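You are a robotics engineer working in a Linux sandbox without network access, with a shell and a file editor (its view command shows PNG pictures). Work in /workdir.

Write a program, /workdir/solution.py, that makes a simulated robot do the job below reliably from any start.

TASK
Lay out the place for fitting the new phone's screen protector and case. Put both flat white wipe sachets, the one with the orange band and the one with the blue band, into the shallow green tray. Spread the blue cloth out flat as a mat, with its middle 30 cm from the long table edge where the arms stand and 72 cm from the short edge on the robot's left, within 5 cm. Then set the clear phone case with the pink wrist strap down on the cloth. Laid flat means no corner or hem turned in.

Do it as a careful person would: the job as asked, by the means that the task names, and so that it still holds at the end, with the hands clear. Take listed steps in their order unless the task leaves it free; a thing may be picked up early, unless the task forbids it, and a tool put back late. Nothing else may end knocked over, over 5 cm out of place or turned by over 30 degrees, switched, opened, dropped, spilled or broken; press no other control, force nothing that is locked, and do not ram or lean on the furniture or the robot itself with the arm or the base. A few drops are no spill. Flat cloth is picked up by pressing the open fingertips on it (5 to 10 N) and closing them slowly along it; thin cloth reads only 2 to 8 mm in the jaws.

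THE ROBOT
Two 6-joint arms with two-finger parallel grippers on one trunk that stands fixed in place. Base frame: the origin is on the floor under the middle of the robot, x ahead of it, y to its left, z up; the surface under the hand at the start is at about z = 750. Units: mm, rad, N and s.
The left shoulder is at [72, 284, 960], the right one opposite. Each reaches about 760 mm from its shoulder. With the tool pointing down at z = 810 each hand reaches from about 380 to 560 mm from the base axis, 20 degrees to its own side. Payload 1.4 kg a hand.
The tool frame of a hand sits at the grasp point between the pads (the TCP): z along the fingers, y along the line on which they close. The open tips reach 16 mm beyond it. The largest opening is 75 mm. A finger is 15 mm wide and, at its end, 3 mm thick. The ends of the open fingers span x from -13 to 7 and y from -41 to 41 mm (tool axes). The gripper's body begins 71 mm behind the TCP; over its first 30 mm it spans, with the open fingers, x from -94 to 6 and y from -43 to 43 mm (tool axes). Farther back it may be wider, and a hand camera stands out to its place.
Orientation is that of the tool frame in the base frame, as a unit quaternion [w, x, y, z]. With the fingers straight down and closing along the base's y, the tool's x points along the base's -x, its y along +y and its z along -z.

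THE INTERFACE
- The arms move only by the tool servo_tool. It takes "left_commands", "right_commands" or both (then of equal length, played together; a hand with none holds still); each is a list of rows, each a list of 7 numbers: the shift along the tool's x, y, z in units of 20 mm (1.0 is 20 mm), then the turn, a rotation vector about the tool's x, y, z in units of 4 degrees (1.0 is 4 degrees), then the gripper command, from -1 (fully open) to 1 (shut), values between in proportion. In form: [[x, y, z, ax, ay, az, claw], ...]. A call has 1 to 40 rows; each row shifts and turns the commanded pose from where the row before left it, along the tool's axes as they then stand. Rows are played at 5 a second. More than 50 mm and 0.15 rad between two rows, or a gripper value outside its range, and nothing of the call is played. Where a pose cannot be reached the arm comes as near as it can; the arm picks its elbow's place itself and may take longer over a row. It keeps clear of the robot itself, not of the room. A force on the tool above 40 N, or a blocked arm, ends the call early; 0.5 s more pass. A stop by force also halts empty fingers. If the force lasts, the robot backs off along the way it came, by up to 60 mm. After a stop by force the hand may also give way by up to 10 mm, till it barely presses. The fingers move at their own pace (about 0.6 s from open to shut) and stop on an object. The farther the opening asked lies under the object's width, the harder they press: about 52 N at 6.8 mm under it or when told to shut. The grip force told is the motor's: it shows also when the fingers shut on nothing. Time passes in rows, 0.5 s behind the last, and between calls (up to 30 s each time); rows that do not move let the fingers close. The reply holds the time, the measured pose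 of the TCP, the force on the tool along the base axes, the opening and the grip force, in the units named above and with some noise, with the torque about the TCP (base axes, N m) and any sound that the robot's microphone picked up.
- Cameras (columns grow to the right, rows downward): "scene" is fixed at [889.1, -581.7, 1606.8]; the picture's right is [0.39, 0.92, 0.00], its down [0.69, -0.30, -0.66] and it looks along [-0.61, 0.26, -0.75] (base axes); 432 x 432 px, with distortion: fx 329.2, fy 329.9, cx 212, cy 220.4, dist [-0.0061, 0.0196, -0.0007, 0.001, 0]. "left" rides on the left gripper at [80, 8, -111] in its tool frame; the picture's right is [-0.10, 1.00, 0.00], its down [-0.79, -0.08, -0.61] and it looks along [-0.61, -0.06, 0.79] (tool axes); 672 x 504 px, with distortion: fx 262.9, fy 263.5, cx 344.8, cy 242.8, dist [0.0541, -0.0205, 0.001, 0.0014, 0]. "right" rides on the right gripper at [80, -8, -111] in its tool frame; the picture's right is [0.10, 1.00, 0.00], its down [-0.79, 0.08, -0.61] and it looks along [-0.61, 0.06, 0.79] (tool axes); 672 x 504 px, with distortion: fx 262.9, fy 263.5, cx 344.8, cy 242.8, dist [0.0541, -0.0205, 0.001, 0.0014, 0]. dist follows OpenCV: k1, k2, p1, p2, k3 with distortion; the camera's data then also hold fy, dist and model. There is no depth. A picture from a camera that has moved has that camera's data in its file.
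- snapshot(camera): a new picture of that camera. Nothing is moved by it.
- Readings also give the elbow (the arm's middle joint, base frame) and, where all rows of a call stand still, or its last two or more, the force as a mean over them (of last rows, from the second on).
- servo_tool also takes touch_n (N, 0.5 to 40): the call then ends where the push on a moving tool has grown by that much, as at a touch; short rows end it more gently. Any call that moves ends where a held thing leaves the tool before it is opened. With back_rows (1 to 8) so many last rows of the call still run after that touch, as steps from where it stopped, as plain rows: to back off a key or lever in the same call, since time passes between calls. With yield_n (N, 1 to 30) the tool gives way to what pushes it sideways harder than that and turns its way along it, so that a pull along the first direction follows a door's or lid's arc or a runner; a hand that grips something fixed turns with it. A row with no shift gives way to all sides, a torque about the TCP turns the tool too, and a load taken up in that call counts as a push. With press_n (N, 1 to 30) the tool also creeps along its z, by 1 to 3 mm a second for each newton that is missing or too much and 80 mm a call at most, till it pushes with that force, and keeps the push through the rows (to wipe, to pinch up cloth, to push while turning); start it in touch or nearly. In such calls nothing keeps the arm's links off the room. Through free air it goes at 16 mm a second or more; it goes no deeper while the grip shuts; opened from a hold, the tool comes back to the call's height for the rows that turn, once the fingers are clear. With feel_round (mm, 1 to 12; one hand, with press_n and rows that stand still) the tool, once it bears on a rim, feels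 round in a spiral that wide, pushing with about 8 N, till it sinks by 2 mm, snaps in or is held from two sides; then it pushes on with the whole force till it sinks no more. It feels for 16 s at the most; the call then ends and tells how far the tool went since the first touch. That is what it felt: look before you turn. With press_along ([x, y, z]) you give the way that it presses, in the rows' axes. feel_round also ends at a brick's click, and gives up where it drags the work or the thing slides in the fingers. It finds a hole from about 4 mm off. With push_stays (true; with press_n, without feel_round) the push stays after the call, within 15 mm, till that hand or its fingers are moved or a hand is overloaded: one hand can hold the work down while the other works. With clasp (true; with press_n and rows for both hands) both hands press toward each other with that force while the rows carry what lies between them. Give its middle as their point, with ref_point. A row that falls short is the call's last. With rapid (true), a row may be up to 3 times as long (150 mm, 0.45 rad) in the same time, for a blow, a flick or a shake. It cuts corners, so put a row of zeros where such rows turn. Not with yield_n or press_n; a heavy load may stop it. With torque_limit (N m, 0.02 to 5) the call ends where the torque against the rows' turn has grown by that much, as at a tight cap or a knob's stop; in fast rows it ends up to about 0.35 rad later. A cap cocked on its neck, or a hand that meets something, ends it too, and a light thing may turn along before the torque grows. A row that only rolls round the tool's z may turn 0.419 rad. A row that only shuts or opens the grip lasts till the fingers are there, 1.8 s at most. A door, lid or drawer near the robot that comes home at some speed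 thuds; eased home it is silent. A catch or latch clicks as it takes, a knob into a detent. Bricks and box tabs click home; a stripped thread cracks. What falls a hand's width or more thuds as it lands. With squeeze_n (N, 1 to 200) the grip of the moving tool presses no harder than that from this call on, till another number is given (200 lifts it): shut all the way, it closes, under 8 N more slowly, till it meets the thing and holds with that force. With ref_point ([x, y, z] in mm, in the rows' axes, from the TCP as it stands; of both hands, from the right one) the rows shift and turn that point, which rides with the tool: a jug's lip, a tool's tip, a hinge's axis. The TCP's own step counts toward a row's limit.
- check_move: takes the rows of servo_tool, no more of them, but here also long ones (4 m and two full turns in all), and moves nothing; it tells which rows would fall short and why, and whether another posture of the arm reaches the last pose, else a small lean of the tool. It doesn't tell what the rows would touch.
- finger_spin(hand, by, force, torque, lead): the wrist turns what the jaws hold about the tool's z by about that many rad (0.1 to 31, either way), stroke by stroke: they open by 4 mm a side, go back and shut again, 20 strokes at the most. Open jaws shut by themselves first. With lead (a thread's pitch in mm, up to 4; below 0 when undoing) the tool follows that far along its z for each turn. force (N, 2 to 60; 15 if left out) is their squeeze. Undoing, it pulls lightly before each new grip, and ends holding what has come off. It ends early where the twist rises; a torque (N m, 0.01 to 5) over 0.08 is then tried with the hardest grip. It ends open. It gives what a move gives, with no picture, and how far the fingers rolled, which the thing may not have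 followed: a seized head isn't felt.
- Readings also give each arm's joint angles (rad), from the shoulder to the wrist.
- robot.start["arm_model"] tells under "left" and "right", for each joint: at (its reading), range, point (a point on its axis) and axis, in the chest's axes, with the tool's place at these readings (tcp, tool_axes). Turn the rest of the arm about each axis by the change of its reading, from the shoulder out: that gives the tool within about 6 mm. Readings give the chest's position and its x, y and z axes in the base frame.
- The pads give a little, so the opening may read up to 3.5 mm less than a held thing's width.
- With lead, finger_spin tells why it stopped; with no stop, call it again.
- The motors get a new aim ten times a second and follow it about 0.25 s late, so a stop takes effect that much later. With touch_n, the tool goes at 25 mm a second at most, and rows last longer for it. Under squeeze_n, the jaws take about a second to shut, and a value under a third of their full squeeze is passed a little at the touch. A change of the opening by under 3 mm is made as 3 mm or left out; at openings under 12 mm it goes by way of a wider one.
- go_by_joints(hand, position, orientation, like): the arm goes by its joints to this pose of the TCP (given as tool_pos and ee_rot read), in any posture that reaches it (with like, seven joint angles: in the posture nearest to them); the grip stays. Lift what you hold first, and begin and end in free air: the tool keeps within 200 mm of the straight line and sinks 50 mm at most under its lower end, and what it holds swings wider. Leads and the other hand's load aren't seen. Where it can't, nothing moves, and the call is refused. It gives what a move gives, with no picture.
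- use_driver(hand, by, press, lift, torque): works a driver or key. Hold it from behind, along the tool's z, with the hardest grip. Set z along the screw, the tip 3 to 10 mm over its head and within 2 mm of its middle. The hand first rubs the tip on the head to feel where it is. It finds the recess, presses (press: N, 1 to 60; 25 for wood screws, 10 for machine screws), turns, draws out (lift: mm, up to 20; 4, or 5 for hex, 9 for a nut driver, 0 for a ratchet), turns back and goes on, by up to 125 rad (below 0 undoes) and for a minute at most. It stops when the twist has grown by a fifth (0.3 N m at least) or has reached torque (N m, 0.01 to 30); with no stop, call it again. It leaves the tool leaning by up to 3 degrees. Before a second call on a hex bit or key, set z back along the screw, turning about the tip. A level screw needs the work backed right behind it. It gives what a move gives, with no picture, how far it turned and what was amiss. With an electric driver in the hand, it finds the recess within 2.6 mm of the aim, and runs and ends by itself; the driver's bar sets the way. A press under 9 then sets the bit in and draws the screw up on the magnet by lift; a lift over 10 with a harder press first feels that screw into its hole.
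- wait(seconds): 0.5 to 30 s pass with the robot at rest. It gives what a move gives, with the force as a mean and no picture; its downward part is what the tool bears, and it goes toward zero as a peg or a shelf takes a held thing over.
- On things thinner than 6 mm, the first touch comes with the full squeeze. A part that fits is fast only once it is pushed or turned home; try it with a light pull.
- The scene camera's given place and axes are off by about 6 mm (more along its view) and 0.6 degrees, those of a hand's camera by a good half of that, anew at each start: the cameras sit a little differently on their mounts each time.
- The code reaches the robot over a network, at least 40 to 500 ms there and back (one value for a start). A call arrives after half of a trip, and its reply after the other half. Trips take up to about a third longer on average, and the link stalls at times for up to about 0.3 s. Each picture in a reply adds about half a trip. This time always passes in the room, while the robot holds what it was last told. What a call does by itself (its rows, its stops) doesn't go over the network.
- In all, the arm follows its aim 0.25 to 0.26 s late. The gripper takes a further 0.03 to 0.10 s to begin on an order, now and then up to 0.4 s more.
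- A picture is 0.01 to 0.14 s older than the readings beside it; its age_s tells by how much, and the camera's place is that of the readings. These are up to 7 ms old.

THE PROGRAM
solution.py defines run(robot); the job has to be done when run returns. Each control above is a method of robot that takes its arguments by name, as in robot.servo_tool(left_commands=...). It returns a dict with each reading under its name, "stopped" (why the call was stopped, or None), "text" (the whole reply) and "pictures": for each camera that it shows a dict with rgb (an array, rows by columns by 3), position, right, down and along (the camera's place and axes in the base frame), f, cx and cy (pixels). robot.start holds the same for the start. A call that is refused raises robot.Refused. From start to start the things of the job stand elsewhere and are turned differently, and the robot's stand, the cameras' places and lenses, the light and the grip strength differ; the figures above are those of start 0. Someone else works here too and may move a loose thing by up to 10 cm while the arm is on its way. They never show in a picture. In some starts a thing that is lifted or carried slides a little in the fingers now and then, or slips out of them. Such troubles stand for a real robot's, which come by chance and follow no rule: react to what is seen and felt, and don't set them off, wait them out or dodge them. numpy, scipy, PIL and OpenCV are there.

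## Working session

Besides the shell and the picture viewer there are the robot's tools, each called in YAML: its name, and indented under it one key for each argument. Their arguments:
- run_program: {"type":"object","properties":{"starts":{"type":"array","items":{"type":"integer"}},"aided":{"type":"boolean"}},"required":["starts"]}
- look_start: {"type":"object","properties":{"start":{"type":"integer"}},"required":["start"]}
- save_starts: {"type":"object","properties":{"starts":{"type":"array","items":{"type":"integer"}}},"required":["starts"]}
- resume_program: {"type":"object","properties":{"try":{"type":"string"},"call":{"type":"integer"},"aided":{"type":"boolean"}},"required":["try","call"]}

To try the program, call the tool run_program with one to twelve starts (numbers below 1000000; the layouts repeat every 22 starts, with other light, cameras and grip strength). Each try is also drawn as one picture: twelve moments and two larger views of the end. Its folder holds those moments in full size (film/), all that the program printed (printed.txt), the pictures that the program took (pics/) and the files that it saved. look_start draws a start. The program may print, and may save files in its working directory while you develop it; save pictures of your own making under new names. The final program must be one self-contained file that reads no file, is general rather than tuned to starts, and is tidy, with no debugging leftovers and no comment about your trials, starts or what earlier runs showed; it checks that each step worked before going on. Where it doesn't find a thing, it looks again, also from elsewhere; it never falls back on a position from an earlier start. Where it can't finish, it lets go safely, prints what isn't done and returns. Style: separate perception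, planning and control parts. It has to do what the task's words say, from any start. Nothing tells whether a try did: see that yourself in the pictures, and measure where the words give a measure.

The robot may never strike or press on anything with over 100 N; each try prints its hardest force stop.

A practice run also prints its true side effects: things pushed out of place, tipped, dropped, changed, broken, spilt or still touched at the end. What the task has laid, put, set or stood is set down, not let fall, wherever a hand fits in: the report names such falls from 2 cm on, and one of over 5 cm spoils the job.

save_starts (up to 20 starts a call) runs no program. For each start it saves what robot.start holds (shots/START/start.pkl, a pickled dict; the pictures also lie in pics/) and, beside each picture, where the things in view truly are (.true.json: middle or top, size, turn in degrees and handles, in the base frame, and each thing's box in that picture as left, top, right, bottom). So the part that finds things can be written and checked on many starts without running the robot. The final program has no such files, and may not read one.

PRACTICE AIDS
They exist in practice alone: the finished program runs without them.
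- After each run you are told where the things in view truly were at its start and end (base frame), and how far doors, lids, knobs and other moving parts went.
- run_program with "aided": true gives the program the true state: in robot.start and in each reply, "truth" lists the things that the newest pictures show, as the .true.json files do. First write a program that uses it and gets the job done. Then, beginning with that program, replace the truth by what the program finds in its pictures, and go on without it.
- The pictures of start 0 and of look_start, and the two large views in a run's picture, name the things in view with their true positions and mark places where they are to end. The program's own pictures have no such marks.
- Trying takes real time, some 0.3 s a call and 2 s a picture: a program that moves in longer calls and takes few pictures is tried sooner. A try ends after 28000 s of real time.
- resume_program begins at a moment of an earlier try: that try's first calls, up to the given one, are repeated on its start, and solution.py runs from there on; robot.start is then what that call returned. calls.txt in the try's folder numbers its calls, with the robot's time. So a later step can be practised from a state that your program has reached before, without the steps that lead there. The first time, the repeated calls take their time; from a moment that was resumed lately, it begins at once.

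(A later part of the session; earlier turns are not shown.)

run_program:
  starts: [4400,4401,4402,4403,4404,4405,4406,4407,4408,4409,4410]
  aided: false

```text
start 4400: the program ran to its end; ended at 260 s after 149 calls; force stops 0; side effects: none; picture: runs/049_start4400/film.png
truly, at the start (base frame, mm): dry wipe sachet middle [372.0, 95.0, 751.0], turned 150.0 degrees; fitting tray middle [465.0, -35.0, 756.0], turned 143.0 degrees; wet wipe sachet middle [301.0, -40.0, 751.0], turned 33.0 degrees; microfibre cloth middle [178.0, -252.0, 751.0], its own corners [[170.0, -144.0, 751.0], [74.0, -256.0, 751.0], [184.0, -355.0, 751.0], [280.0, -243.0, 751.0]], 100% lying open; clear middle patch top [163.0, -474.0, 750.0], turned -135.0 degrees; clear phone case middle [641.0, -98.0, 758.0], turned -178.0 degrees; new phone middle [501.0, -393.0, 755.0], turned -135.0 degrees; screen protector middle [630.0, -58.0, 751.0], turned 145.0 degrees; backing film middle [632.0, -60.0, 751.0], turned 145.0 degrees; paper sleeve middle [638.0, -46.0, 752.0]; felt squeegee middle [406.0, -597.0, 753.0], turned -123.0 degrees; card holder middle [3.0, -579.0, 752.0], turned -137.0 degrees; wrist strap middle [598.0, -240.0, 754.0]
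truly, at the end (base frame, mm): dry wipe sachet middle [443.0, -65.0, 755.0], turned 143.0 degrees; fitting tray middle [463.0, -38.0, 756.0], turned 143.0 degrees; wet wipe sachet middle [484.0, -5.0, 755.0], turned 53.0 degrees; microfibre cloth middle [178.0, -482.0, 750.0], its own corners [[194.0, -376.0, 751.0], [76.0, -465.0, 751.0], [162.0, -584.0, 751.0], [278.0, -496.0, 750.0]], 100% lying open; clear middle patch top [163.0, -474.0, 750.0], turned -135.0 degrees; clear phone case middle [187.0, -492.0, 756.0], turned -73.0 degrees; strap collar middle [287.0, -451.0, 756.0], turned to 1.0 degrees (shut -95.0, open 95.0); strap ring middle [272.0, -462.0, 756.0], turned to 43.2 degrees (shut -55.0, open 105.0); wrist strap middle [340.0, -447.0, 754.0]; new phone middle [501.0, -393.0, 755.0], turned -135.0 degrees; felt squeegee middle [406.0, -597.0, 753.0], turned -123.0 degrees
truly, parts that move: strap collar turns from -95 (shut) to 95 (open) degrees: -0.8 at the start, -5.7 to 89.9 on the way, 1 at the end; strap ring turns from -55 (shut) to 105 (open) degrees: 0.1 at the start, 0.1 to 46.3 on the way, 43.2 at the end; new phone power key slides from 0 (shut) to 1 (open) mm: -0 at the start, -0 to -0 on the way, -0 at the end
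The job is done.

start 4401: the program ran to its end; ended at 306 s after 203 calls; force stops 0; side effects: none; picture: runs/049_start4401/film.png
truly, at the start (base frame, mm): dry wipe sachet middle [198.0, 232.0, 751.0], turned 33.0 degrees; fitting tray middle [351.0, 235.0, 756.0], turned -10.0 degrees; wet wipe sachet middle [211.0, 84.0, 751.0], turned 159.0 degrees; microfibre cloth middle [304.0, -52.0, 751.0], its own corners [[222.0, 18.0, 751.0], [234.0, -129.0, 751.0], [381.0, -121.0, 751.0], [369.0, 26.0, 751.0]], 100% lying open; clear middle patch top [450.0, -220.0, 750.0], turned -90.0 degrees; clear phone case middle [522.0, 384.0, 758.0], turned -133.0 degrees; screen protector middle [486.0, 404.0, 751.0], turned -170.0 degrees; backing film middle [490.0, 405.0, 751.0], turned -170.0 degrees; wrist strap middle [593.0, 253.0, 754.0]; paper sleeve middle [484.0, 419.0, 752.0]; strap collar middle [597.0, 308.0, 756.0], turned to -0.8 degrees (shut -95.0, open 95.0); new phone middle [632.0, 76.0, 755.0], turned -90.0 degrees; trapezium card middle [286.0, -441.0, 750.0], turned -86.0 degrees; card holder middle [411.0, -407.0, 752.0], turned -92.0 degrees; triangle card middle [369.0, -431.0, 751.0], turned -54.0 degrees
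truly, at the end (base frame, mm): dry wipe sachet middle [356.0, 285.0, 755.0], turned -10.0 degrees; fitting tray middle [350.0, 243.0, 756.0], turned -10.0 degrees; wet wipe sachet middle [351.0, 204.0, 755.0], turned 170.0 degrees; microfibre cloth middle [450.0, -216.0, 750.0], its own corners [[350.0, -177.0, 751.0], [411.0, -312.0, 751.0], [546.0, -254.0, 751.0], [484.0, -120.0, 751.0]], 100% lying open; clear middle patch top [450.0, -220.0, 750.0], turned -90.0 degrees; clear phone case middle [454.0, -213.0, 756.0], turned 30.0 degrees; trapezium card middle [286.0, -441.0, 750.0], turned -86.0 degrees; star card middle [309.0, -463.0, 751.0], turned -90.0 degrees; triangle card middle [369.0, -431.0, 751.0], turned -54.0 degrees; circle card middle [350.0, -453.0, 750.0], turned -90.0 degrees; card holder middle [411.0, -407.0, 752.0], turned -92.0 degrees; strap collar middle [389.0, -127.0, 756.0], turned to 1.0 degrees (shut -95.0, open 95.0); square card middle [250.0, -558.0, 750.0], turned -80.0 degrees; clear wrapper middle [383.0, -533.0, 752.0]; screen protector middle [487.0, 405.0, 752.0], turned -170.0 degrees; backing film middle [490.0, 405.0, 752.0], turned -170.0 degrees
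truly, parts that move: strap collar turns from -95 (shut) to 95 (open) degrees: -0.8 at the start, -3.6 to 89.9 on the way, 1 at the end; strap ring turns from -55 (shut) to 105 (open) degrees: 0.1 at the start, -10 to 56.6 on the way, 50.8 at the end; new phone power key slides from 0 (shut) to 1 (open) mm: -0 at the start, -0 to -0 on the way, -0 at the end
The job is done.

start 4402: the program ran to its end; ended at 308 s after 206 calls; force stops 0; side effects: none; picture: runs/049_start4402/film.png
truly, at the start (base frame, mm): dry wipe sachet middle [243.0, 289.0, 751.0], turned -105.0 degrees; fitting tray middle [366.0, 461.0, 756.0], turned -17.0 degrees; wet wipe sachet middle [237.0, 114.0, 751.0], turned -29.0 degrees; microfibre cloth middle [354.0, -2.0, 751.0], its own corners [[272.0, 68.0, 751.0], [284.0, -79.0, 751.0], [431.0, -71.0, 751.0], [419.0, 76.0, 751.0]], 100% lying open; clear middle patch top [500.0, -170.0, 750.0], turned -90.0 degrees; clear phone case middle [572.0, 434.0, 758.0], turned -133.0 degrees; trapezium card middle [336.0, -391.0, 750.0], turned -86.0 degrees; triangle card middle [419.0, -381.0, 751.0], turned -54.0 degrees; card holder middle [461.0, -357.0, 752.0], turned -92.0 degrees; star card middle [359.0, -413.0, 751.0], turned -90.0 degrees; circle card middle [400.0, -403.0, 750.0], turned -90.0 degrees
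truly, at the end (base frame, mm): dry wipe sachet middle [348.0, 429.0, 755.0], turned -108.0 degrees; fitting tray middle [366.0, 462.0, 756.0], turned -17.0 degrees; wet wipe sachet middle [378.0, 501.0, 755.0], turned -18.0 degrees; microfibre cloth middle [501.0, -183.0, 750.0], its own corners [[422.0, -109.0, 751.0], [428.0, -257.0, 751.0], [575.0, -255.0, 751.0], [570.0, -108.0, 751.0]], 100% lying open; clear middle patch top [500.0, -170.0, 750.0], turned -90.0 degrees; clear phone case middle [504.0, -185.0, 756.0], turned 89.0 degrees; trapezium card middle [336.0, -391.0, 750.0], turned -86.0 degrees; star card middle [359.0, -413.0, 751.0], turned -90.0 degrees; circle card middle [400.0, -403.0, 750.0], turned -90.0 degrees; wrist strap middle [345.0, -181.0, 754.0]; triangle card middle [419.0, -381.0, 751.0], turned -54.0 degrees; strap collar middle [396.0, -194.0, 756.0], turned to 1.0 degrees (shut -95.0, open 95.0); square card middle [300.0, -508.0, 750.0], turned -80.0 degrees; card holder middle [461.0, -357.0, 752.0], turned -92.0 degrees; clear wrapper middle [433.0, -483.0, 752.0]; screen protector middle [536.0, 454.0, 752.0], turned -170.0 degrees
truly, parts that move: strap collar turns from -95 (shut) to 95 (open) degrees: -0.8 at the start, -0.8 to 88.5 on the way, 1 at the end; new phone power key slides from 0 (shut) to 1 (open) mm: -0 at the start, -0 to -0 on the way, -0 at the end; new phone volume down key slides from 0 (shut) to 1 (open) mm: -0 at the start, -0 to -0 on the way, -0 at the end; new phone volume up key slides from 0 (shut) to 1 (open) mm: -0 at the start, -0 to -0 on the way, -0 at the end; strap ring turns from -55 (shut) to 105 (open) degrees: 0.1 at the start, -8.2 to 60.9 on the way, 40.8 at the end
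Setback: the sachet with the orange band was not gripped
Setback: the left hand was stopped: stopped in row 16 (left hand): the held thing left the tool; the commanded pose is now the measured one
The job is done.

start 4403: the program ran to its end; ended at 292 s after 171 calls; force stops 0; side effects: none; picture: runs/049_start4403/film.png
truly, at the start (base frame, mm): dry wipe sachet middle [253.0, 228.0, 751.0], turned 178.0 degrees; fitting tray middle [327.0, 416.0, 756.0], turned -122.0 degrees; wet wipe sachet middle [376.0, 134.0, 751.0], turned -149.0 degrees; microfibre cloth middle [354.0, -52.0, 751.0], its own corners [[272.0, 18.0, 751.0], [284.0, -129.0, 751.0], [431.0, -121.0, 751.0], [419.0, 26.0, 751.0]], 100% lying open; clear middle patch top [500.0, -220.0, 750.0], turned -90.0 degrees; clear phone case middle [572.0, 384.0, 758.0], turned -133.0 degrees; screen protector middle [536.0, 404.0, 751.0], turned -170.0 degrees; backing film middle [540.0, 405.0, 751.0], turned -170.0 degrees; paper sleeve middle [534.0, 419.0, 752.0]; wrist strap middle [643.0, 253.0, 754.0]; strap collar middle [647.0, 308.0, 756.0], turned to -0.8 degrees (shut -95.0, open 95.0); trapezium card middle [336.0, -441.0, 750.0], turned -86.0 degrees; new phone middle [682.0, 76.0, 755.0], turned -90.0 degrees
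truly, at the end (base frame, mm): dry wipe sachet middle [298.0, 436.0, 755.0], turned -122.0 degrees; fitting tray middle [326.0, 416.0, 756.0], turned -122.0 degrees; wet wipe sachet middle [363.0, 395.0, 755.0], turned -122.0 degrees; microfibre cloth middle [503.0, -228.0, 750.0], its own corners [[419.0, -162.0, 751.0], [436.0, -307.0, 751.0], [582.0, -294.0, 751.0], [566.0, -148.0, 751.0]], 100% lying open; clear middle patch top [500.0, -220.0, 750.0], turned -90.0 degrees; clear phone case middle [504.0, -234.0, 756.0], turned 93.0 degrees; wrist strap middle [346.0, -229.0, 754.0]; trapezium card middle [336.0, -441.0, 750.0], turned -86.0 degrees; strap collar middle [396.0, -245.0, 756.0], turned to 1.0 degrees (shut -95.0, open 95.0); star card middle [359.0, -463.0, 751.0], turned -90.0 degrees; circle card middle [400.0, -453.0, 750.0], turned -90.0 degrees; triangle card middle [419.0, -431.0, 751.0], turned -54.0 degrees; card holder middle [461.0, -407.0, 752.0], turned -92.0 degrees; square card middle [300.0, -558.0, 750.0], turned -80.0 degrees; clear wrapper middle [433.0, -533.0, 752.0]; screen protector middle [535.0, 398.0, 752.0], turned -173.0 degrees
truly, parts that move: strap collar turns from -95 (shut) to 95 (open) degrees: -0.8 at the start, -11.9 to 90.5 on the way, 1 at the end; strap ring turns from -55 (shut) to 105 (open) degrees: 0.1 at the start, -5.2 to 76.8 on the way, 31.6 at the end; new phone power key slides from 0 (shut) to 1 (open) mm: -0 at the start, -0 to -0 on the way, -0 at the end
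The job is done.

start 4404: the program ran to its end; ended at 254 s after 149 calls; force stops 0; side effects: none; picture: runs/049_start4404/film.png
truly, at the start (base frame, mm): dry wipe sachet middle [330.0, 86.0, 751.0], turned -56.0 degrees; fitting tray middle [502.0, 62.0, 756.0], turned 48.0 degrees; wet wipe sachet middle [359.0, 0.0, 751.0], turned 111.0 degrees; microfibre cloth middle [213.0, -216.0, 751.0], its own corners [[206.0, -109.0, 751.0], [110.0, -221.0, 751.0], [219.0, -319.0, 751.0], [315.0, -207.0, 751.0]], 100% lying open; clear middle patch top [198.0, -438.0, 750.0], turned -135.0 degrees; clear phone case middle [676.0, -63.0, 758.0], turned -178.0 degrees; felt squeegee middle [442.0, -562.0, 753.0], turned -123.0 degrees; new phone middle [536.0, -358.0, 755.0], turned -135.0 degrees; card holder middle [39.0, -543.0, 752.0], turned -137.0 degrees; triangle card middle [-8.0, -531.0, 751.0], turned -99.0 degrees; circle card middle [-37.0, -532.0, 750.0], turned -135.0 degrees; star card middle [-73.0, -511.0, 751.0], turned -135.0 degrees; screen protector middle [665.0, -23.0, 751.0], turned 145.0 degrees; backing film middle [668.0, -25.0, 751.0], turned 145.0 degrees; wrist strap middle [633.0, -205.0, 754.0]; paper sleeve middle [674.0, -10.0, 752.0]
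truly, at the end (base frame, mm): dry wipe sachet middle [471.0, 85.0, 755.0], turned 48.0 degrees; fitting tray middle [498.0, 65.0, 756.0], turned 49.0 degrees; wet wipe sachet middle [531.0, 38.0, 755.0], turned 49.0 degrees; microfibre cloth middle [202.0, -434.0, 750.0], its own corners [[190.0, -327.0, 751.0], [98.0, -443.0, 751.0], [212.0, -537.0, 751.0], [303.0, -421.0, 751.0]], 100% lying open; clear middle patch top [198.0, -438.0, 750.0], turned -135.0 degrees; clear phone case middle [219.0, -432.0, 756.0], turned -27.0 degrees; strap collar middle [267.0, -334.0, 756.0], turned to 0.9 degrees (shut -95.0, open 95.0); strap ring middle [257.0, -350.0, 756.0], turned to 21.3 degrees (shut -55.0, open 105.0); wrist strap middle [312.0, -309.0, 754.0]; new phone middle [536.0, -358.0, 755.0], turned -135.0 degrees; felt squeegee middle [442.0, -562.0, 753.0], turned -123.0 degrees; card holder middle [39.0, -543.0, 752.0], turned -137.0 degrees; triangle card middle [-8.0, -531.0, 751.0], turned -99.0 degrees
truly, parts that move: strap collar turns from -95 (shut) to 95 (open) degrees: -0.8 at the start, -0.8 to 88.3 on the way, 0.9 at the end; strap ring turns from -55 (shut) to 105 (open) degrees: 0.1 at the start, 0.1 to 29.7 on the way, 21.3 at the end; new phone power key slides from 0 (shut) to 1 (open) mm: -0 at the start, -0 to -0 on the way, -0 at the end; new phone volume down key slides from 0 (shut) to 1 (open) mm: -0 at the start, -0 to -0 on the way, -0 at the end; new phone volume up key slides from 0 (shut) to 1 (open) mm: -0 at the start, -0 to -0 on the way, -0 at the end
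The job is done.

start 4405: the program ran to its end; ended at 268 s after 151 calls; force stops 0; side effects: none; picture: runs/049_start4405/film.png
truly, at the start (base frame, mm): dry wipe sachet middle [434.0, 83.0, 751.0], turned -159.0 degrees; fitting tray middle [488.0, -206.0, 756.0], turned -142.0 degrees; wet wipe sachet middle [284.0, -194.0, 751.0], turned -40.0 degrees; microfibre cloth middle [213.0, -287.0, 751.0], its own corners [[206.0, -180.0, 751.0], [110.0, -292.0, 751.0], [219.0, -390.0, 751.0], [315.0, -278.0, 751.0]], 100% lying open; clear middle patch top [198.0, -509.0, 750.0], turned -135.0 degrees; clear phone case middle [676.0, -133.0, 758.0], turned -178.0 degrees; new phone middle [536.0, -429.0, 755.0], turned -135.0 degrees; felt squeegee middle [442.0, -633.0, 753.0], turned -123.0 degrees; wrist strap middle [633.0, -276.0, 754.0]; strap collar middle [675.0, -240.0, 756.0], turned to -0.8 degrees (shut -95.0, open 95.0)
truly, at the end (base frame, mm): dry wipe sachet middle [477.0, -177.0, 755.0], turned 129.0 degrees; fitting tray middle [488.0, -207.0, 756.0], turned -142.0 degrees; wet wipe sachet middle [517.0, -240.0, 755.0], turned -52.0 degrees; microfibre cloth middle [201.0, -514.0, 750.0], its own corners [[194.0, -407.0, 751.0], [97.0, -518.0, 751.0], [207.0, -617.0, 751.0], [301.0, -504.0, 751.0]], 100% lying open; clear middle patch top [198.0, -509.0, 750.0], turned -135.0 degrees; clear phone case middle [198.0, -507.0, 756.0], turned -14.0 degrees; wrist strap middle [259.0, -365.0, 754.0]; strap collar middle [221.0, -401.0, 756.0], turned to 1.0 degrees (shut -95.0, open 95.0); strap ring middle [216.0, -419.0, 756.0], turned to 24.0 degrees (shut -55.0, open 105.0); new phone middle [536.0, -429.0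, 755.0], turned -135.0 degrees
truly, parts that move: strap collar turns from -95 (shut) to 95 (open) degrees: -0.8 at the start, -0.8 to 87.6 on the way, 1 at the end; strap ring turns from -55 (shut) to 105 (open) degrees: 0.1 at the start, -31.3 to 35.7 on the way, 24 at the end
The job is done.

start 4406: the program ran to its end; ended at 385 s after 258 calls; force stops 0; side effects: none; picture: runs/049_start4406/film.png
truly, at the start (base frame, mm): dry wipe sachet middle [273.0, 206.0, 751.0], turned -29.0 degrees; fitting tray middle [345.0, 362.0, 756.0], turned -116.0 degrees; wet wipe sachet middle [299.0, 78.0, 751.0], turned -67.0 degrees; microfibre cloth middle [354.0, -52.0, 751.0], its own corners [[272.0, 18.0, 751.0], [284.0, -129.0, 751.0], [431.0, -121.0, 751.0], [419.0, 26.0, 751.0]], 100% lying open; clear middle patch top [500.0, -220.0, 750.0], turned -90.0 degrees; clear phone case middle [572.0, 384.0, 758.0], turned -133.0 degrees; screen protector middle [536.0, 404.0, 751.0], turned -170.0 degrees; backing film middle [540.0, 405.0, 751.0], turned -170.0 degrees; paper sleeve middle [534.0, 419.0, 752.0]; trapezium card middle [336.0, -441.0, 750.0], turned -86.0 degrees; card holder middle [461.0, -407.0, 752.0], turned -92.0 degrees; triangle card middle [419.0, -431.0, 751.0], turned -54.0 degrees; circle card middle [400.0, -453.0, 750.0], turned -90.0 degrees; star card middle [359.0, -463.0, 751.0], turned -90.0 degrees; wrist strap middle [643.0, 253.0, 754.0]; strap collar middle [647.0, 308.0, 756.0], turned to -0.8 degrees (shut -95.0, open 95.0)
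truly, at the end (base frame, mm): dry wipe sachet middle [314.0, 376.0, 755.0], turned 65.0 degrees; fitting tray middle [347.0, 356.0, 756.0], turned -117.0 degrees; wet wipe sachet middle [384.0, 340.0, 755.0], turned 155.0 degrees; microfibre cloth middle [509.0, -228.0, 750.0], its own corners [[427.0, -158.0, 751.0], [440.0, -305.0, 751.0], [587.0, -296.0, 751.0], [574.0, -149.0, 751.0]], 100% lying open; clear middle patch top [500.0, -220.0, 750.0], turned -90.0 degrees; clear phone case middle [510.0, -225.0, 756.0], turned 74.0 degrees; trapezium card middle [336.0, -441.0, 750.0], turned -86.0 degrees; star card middle [359.0, -463.0, 751.0], turned -90.0 degrees; wrist strap middle [356.0, -183.0, 754.0]; strap collar middle [403.0, -206.0, 756.0], turned to 0.9 degrees (shut -95.0, open 95.0); circle card middle [400.0, -453.0, 750.0], turned -90.0 degrees; triangle card middle [419.0, -431.0, 751.0], turned -54.0 degrees; card holder middle [461.0, -407.0, 752.0], turned -92.0 degrees; square card middle [300.0, -558.0, 750.0], turned -80.0 degrees; clear wrapper middle [433.0, -533.0, 752.0]; screen protector middle [539.0, 407.0, 752.0], turned -169.0 degrees
truly, parts that move: strap collar turns from -95 (shut) to 95 (open) degrees: -0.8 at the start, -10.3 to 90.7 on the way, 0.9 at the end; strap ring turns from -55 (shut) to 105 (open) degrees: 0.1 at the start, -2.9 to 46.2 on the way, 43.9 at the end; new phone volume down key slides from 0 (shut) to 1 (open) mm: -0 at the start, -0 to -0 on the way, -0 at the end; new phone volume up key slides from 0 (shut) to 1 (open) mm: -0 at the start, -0 to -0 on the way, -0 at the end
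Setback: the left hand was stopped: stopped in row 27 (left hand): the held thing left the tool; the commanded pose is now the measured one
Setback: the left hand was stopped: stopped in row 15 (left hand): the held thing left the tool; the commanded pose is now the measured one
Setback: the left hand was stopped: stopped in row 4 (left hand): the held thing left the tool; the commanded pose is now the measured one
Setback: the case was not gripped
The job is done.

start 4407: the program ran to its end; ended at 262 s after 155 calls; force stops 0; side effects: none; picture: runs/049_start4407/film.png
truly, at the start (base frame, mm): dry wipe sachet middle [479.0, 57.0, 751.0], turned 3.0 degrees; fitting tray middle [486.0, -83.0, 756.0], turned 132.0 degrees; wet wipe sachet middle [358.0, -164.0, 751.0], turned -37.0 degrees; microfibre cloth middle [284.0, -287.0, 751.0], its own corners [[276.0, -180.0, 751.0], [180.0, -292.0, 751.0], [290.0, -390.0, 751.0], [386.0, -278.0, 751.0]], 100% lying open; clear middle patch top [269.0, -509.0, 750.0], turned -135.0 degrees; clear phone case middle [747.0, -133.0, 758.0], turned -178.0 degrees; new phone middle [607.0, -429.0, 755.0], turned -135.0 degrees; card holder middle [109.0, -614.0, 752.0], turned -137.0 degrees; triangle card middle [63.0, -601.0, 751.0], turned -99.0 degrees; circle card middle [33.0, -603.0, 750.0], turned -135.0 degrees
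truly, at the end (base frame, mm): dry wipe sachet middle [456.0, -106.0, 755.0], turned -48.0 degrees; fitting tray middle [485.0, -84.0, 756.0], turned 132.0 degrees; wet wipe sachet middle [527.0, -61.0, 755.0], turned 132.0 degrees; microfibre cloth middle [268.0, -503.0, 750.0], its own corners [[263.0, -395.0, 751.0], [165.0, -505.0, 751.0], [272.0, -606.0, 751.0], [370.0, -496.0, 751.0]], 100% lying open; clear middle patch top [269.0, -509.0, 750.0], turned -135.0 degrees; clear phone case middle [271.0, -513.0, 756.0], turned 3.0 degrees; wrist strap middle [280.0, -353.0, 754.0]; strap collar middle [262.0, -405.0, 757.0], turned to -1.1 degrees (shut -95.0, open 95.0); strap ring middle [263.0, -424.0, 757.0], turned to 25.6 degrees (shut -55.0, open 105.0); card holder middle [109.0, -614.0, 752.0], turned -137.0 degrees
truly, parts that move: strap collar turns from -95 (shut) to 95 (open) degrees: -0.8 at the start, -1.3 to 87.8 on the way, -1.1 at the end; new phone power key slides from 0 (shut) to 1 (open) mm: -0 at the start, -0 to -0 on the way, -0 at the end; new phone volume down key slides from 0 (shut) to 1 (open) mm: -0 at the start, -0 to -0 on the way, -0 at the end; new phone volume up key slides from 0 (shut) to 1 (open) mm: -0 at the start, -0 to -0 on the way, -0 at the end; strap ring turns from -55 (shut) to 105 (open) degrees: 0.1 at the start, -33.1 to 40.6 on the way, 25.6 at the end
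The job is done.

start 4408: the program ran to its end; ended at 314 s after 177 calls; force stops 0; side effects: none; picture: runs/049_start4408/film.png
truly, at the start (base frame, mm): dry wipe sachet middle [270.0, 301.0, 751.0], turned -143.0 degrees; fitting tray middle [351.0, 406.0, 756.0], turned 96.0 degrees; wet wipe sachet middle [339.0, 138.0, 751.0], turned -110.0 degrees; microfibre cloth middle [354.0, -2.0, 751.0], its own corners [[272.0, 69.0, 751.0], [284.0, -79.0, 751.0], [431.0, -71.0, 751.0], [419.0, 76.0, 751.0]], 100% lying open; clear middle patch top [500.0, -170.0, 750.0], turned -90.0 degrees; clear phone case middle [572.0, 434.0, 758.0], turned -133.0 degrees; trapezium card middle [336.0, -391.0, 750.0], turned -85.0 degrees; card holder middle [462.0, -357.0, 752.0], turned -92.0 degrees; triangle card middle [420.0, -381.0, 751.0], turned -54.0 degrees; circle card middle [400.0, -403.0, 750.0], turned -90.0 degrees; star card middle [360.0, -413.0, 751.0], turned -90.0 degrees; screen protector middle [536.0, 454.0, 751.0], turned -170.0 degrees; backing film middle [540.0, 455.0, 751.0], turned -170.0 degrees; paper sleeve middle [534.0, 469.0, 752.0]; wrist strap middle [643.0, 303.0, 754.0]; strap collar middle [647.0, 358.0, 756.0], turned to -0.8 degrees (shut -95.0, open 95.0)
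truly, at the end (base frame, mm): dry wipe sachet middle [321.0, 400.0, 755.0], turned -83.0 degrees; fitting tray middle [359.0, 406.0, 756.0], turned 96.0 degrees; wet wipe sachet middle [399.0, 404.0, 755.0], turned 7.0 degrees; microfibre cloth middle [499.0, -171.0, 750.0], its own corners [[417.0, -101.0, 751.0], [430.0, -248.0, 751.0], [577.0, -239.0, 751.0], [564.0, -92.0, 751.0]], 100% lying open; clear middle patch top [500.0, -170.0, 750.0], turned -90.0 degrees; clear phone case middle [496.0, -166.0, 756.0], turned 76.0 degrees; trapezium card middle [336.0, -391.0, 750.0], turned -85.0 degrees; star card middle [360.0, -413.0, 751.0], turned -90.0 degrees; circle card middle [400.0, -403.0, 750.0], turned -90.0 degrees; triangle card middle [420.0, -381.0, 751.0], turned -54.0 degrees; square card middle [300.0, -508.0, 750.0], turned -80.0 degrees; card holder middle [462.0, -357.0, 752.0], turned -92.0 degrees; strap collar middle [389.0, -149.0, 756.0], turned to 1.0 degrees (shut -95.0, open 95.0); wrist strap middle [341.0, -126.0, 754.0]; clear wrapper middle [433.0, -483.0, 752.0]; screen protector middle [536.0, 454.0, 752.0], turned -170.0 degrees
truly, parts that move: strap collar turns from -95 (shut) to 95 (open) degrees: -0.8 at the start, -12.1 to 91.2 on the way, 1 at the end; strap ring turns from -55 (shut) to 105 (open) degrees: 0.1 at the start, -4.4 to 42.3 on the way, 41.8 at the end; new phone power key slides from 0 (shut) to 1 (open) mm: -0 at the start, -0 to -0 on the way, -0 at the end; new phone volume down key slides from 0 (shut) to 1 (open) mm: -0 at the start, -0 to -0 on the way, -0 at the end; new phone volume up key slides from 0 (shut) to 1 (open) mm: -0 at the start, -0 to -0 on the way, -0 at the end
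The job is done.

start 4409: the program ran to its end; ended at 292 s after 180 calls; force stops 0; side effects: none; picture: runs/049_start4409/film.png
truly, at the start (base frame, mm): dry wipe sachet middle [218.0, -38.0, 751.0], turned 118.0 degrees; fitting tray middle [445.0, -37.0, 756.0], turned 130.0 degrees; wet wipe sachet middle [293.0, -126.0, 751.0], turned -41.0 degrees; microfibre cloth middle [142.0, -287.0, 751.0], its own corners [[135.0, -180.0, 751.0], [39.0, -292.0, 751.0], [148.0, -390.0, 751.0], [244.0, -278.0, 751.0]], 100% lying open; clear middle patch top [127.0, -509.0, 750.0], turned -135.0 degrees; clear phone case middle [605.0, -133.0, 758.0], turned -178.0 degrees; new phone middle [465.0, -429.0, 755.0], turned -135.0 degrees; wrist strap middle [563.0, -276.0, 754.0]; felt squeegee middle [371.0, -633.0, 753.0], turned -123.0 degrees; strap collar middle [604.0, -240.0, 756.0], turned to -0.8 degrees (shut -95.0, open 95.0); screen protector middle [594.0, -93.0, 751.0], turned 145.0 degrees; backing film middle [597.0, -95.0, 751.0], turned 145.0 degrees; paper sleeve middle [603.0, -81.0, 752.0]
truly, at the end (base frame, mm): dry wipe sachet middle [416.0, -64.0, 755.0], turned 40.0 degrees; fitting tray middle [446.0, -38.0, 756.0], turned 130.0 degrees; wet wipe sachet middle [471.0, -13.0, 755.0], turned -50.0 degrees; microfibre cloth middle [128.0, -492.0, 751.0], its own corners [[182.0, -399.0, 751.0], [39.0, -438.0, 751.0], [76.0, -580.0, 751.0], [217.0, -541.0, 751.0]], 100% lying open; clear middle patch top [127.0, -509.0, 750.0], turned -135.0 degrees; clear phone case middle [129.0, -503.0, 756.0], turned -72.0 degrees; strap collar middle [229.0, -461.0, 756.0], turned to 1.0 degrees (shut -95.0, open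 95.0); wrist strap middle [282.0, -460.0, 754.0]; strap ring middle [212.0, -471.0, 756.0], turned to 36.9 degrees (shut -55.0, open 105.0); new phone middle [465.0, -429.0, 755.0], turned -135.0 degrees; felt squeegee middle [371.0, -633.0, 753.0], turned -123.0 degrees
truly, parts that move: strap collar turns from -95 (shut) to 95 (open) degrees: -0.8 at the start, -0.8 to 91 on the way, 1 at the end; strap ring turns from -55 (shut) to 105 (open) degrees: 0.1 at the start, -10.4 to 42.4 on the way, 36.9 at the end
The job is done.

start 4410: the program ran to its end; ended at 261 s after 172 calls; force stops 0; side effects: none; picture: runs/049_start4410/film.png
truly, at the start (base frame, mm): dry wipe sachet middle [267.0, 245.0, 751.0], turned -102.0 degrees; fitting tray middle [386.0, 256.0, 756.0], turned 169.0 degrees; wet wipe sachet middle [266.0, 138.0, 751.0], turned 104.0 degrees; microfibre cloth middle [354.0, -102.0, 751.0], its own corners [[272.0, -32.0, 751.0], [284.0, -179.0, 751.0], [431.0, -171.0, 751.0], [419.0, -24.0, 751.0]], 100% lying open; clear middle patch top [500.0, -270.0, 750.0], turned -90.0 degrees; clear phone case middle [572.0, 334.0, 758.0], turned -133.0 degrees; card holder middle [461.0, -457.0, 752.0], turned -92.0 degrees; trapezium card middle [336.0, -491.0, 750.0], turned -86.0 degrees; triangle card middle [419.0, -481.0, 751.0], turned -54.0 degrees
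truly, at the end (base frame, mm): dry wipe sachet middle [380.0, 221.0, 755.0], turned -101.0 degrees; fitting tray middle [386.0, 258.0, 756.0], turned 169.0 degrees; wet wipe sachet middle [397.0, 299.0, 755.0], turned 170.0 degrees; microfibre cloth middle [508.0, -270.0, 750.0], its own corners [[425.0, -202.0, 751.0], [441.0, -349.0, 751.0], [588.0, -336.0, 751.0], [570.0, -190.0, 751.0]], 100% lying open; clear middle patch top [500.0, -270.0, 750.0], turned -90.0 degrees; clear phone case middle [508.0, -271.0, 756.0], turned 77.0 degrees; wrist strap middle [356.0, -225.0, 754.0]; strap collar middle [401.0, -253.0, 756.0], turned to 1.0 degrees (shut -95.0, open 95.0); strap ring middle [420.0, -255.0, 756.0], turned to 33.7 degrees (shut -55.0, open 105.0); trapezium card middle [336.0, -491.0, 750.0], turned -86.0 degrees; star card middle [359.0, -513.0, 751.0], turned -90.0 degrees; triangle card middle [419.0, -481.0, 751.0], turned -54.0 degrees; circle card middle [400.0, -503.0, 750.0], turned -90.0 degrees; card holder middle [461.0, -457.0, 752.0], turned -92.0 degrees; paper sleeve middle [533.0, 368.0, 753.0]; screen protector middle [536.0, 354.0, 752.0], turned -171.0 degrees
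truly, parts that move: strap collar turns from -95 (shut) to 95 (open) degrees: -0.8 at the start, -0.8 to 90 on the way, 1 at the end; strap ring turns from -55 (shut) to 105 (open) degrees: 0.1 at the start, -4.1 to 43.8 on the way, 33.7 at the end; new phone power key slides from 0 (shut) to 1 (open) mm: -0 at the start, -0 to -0 on the way, -0 at the end
The job is done.
```

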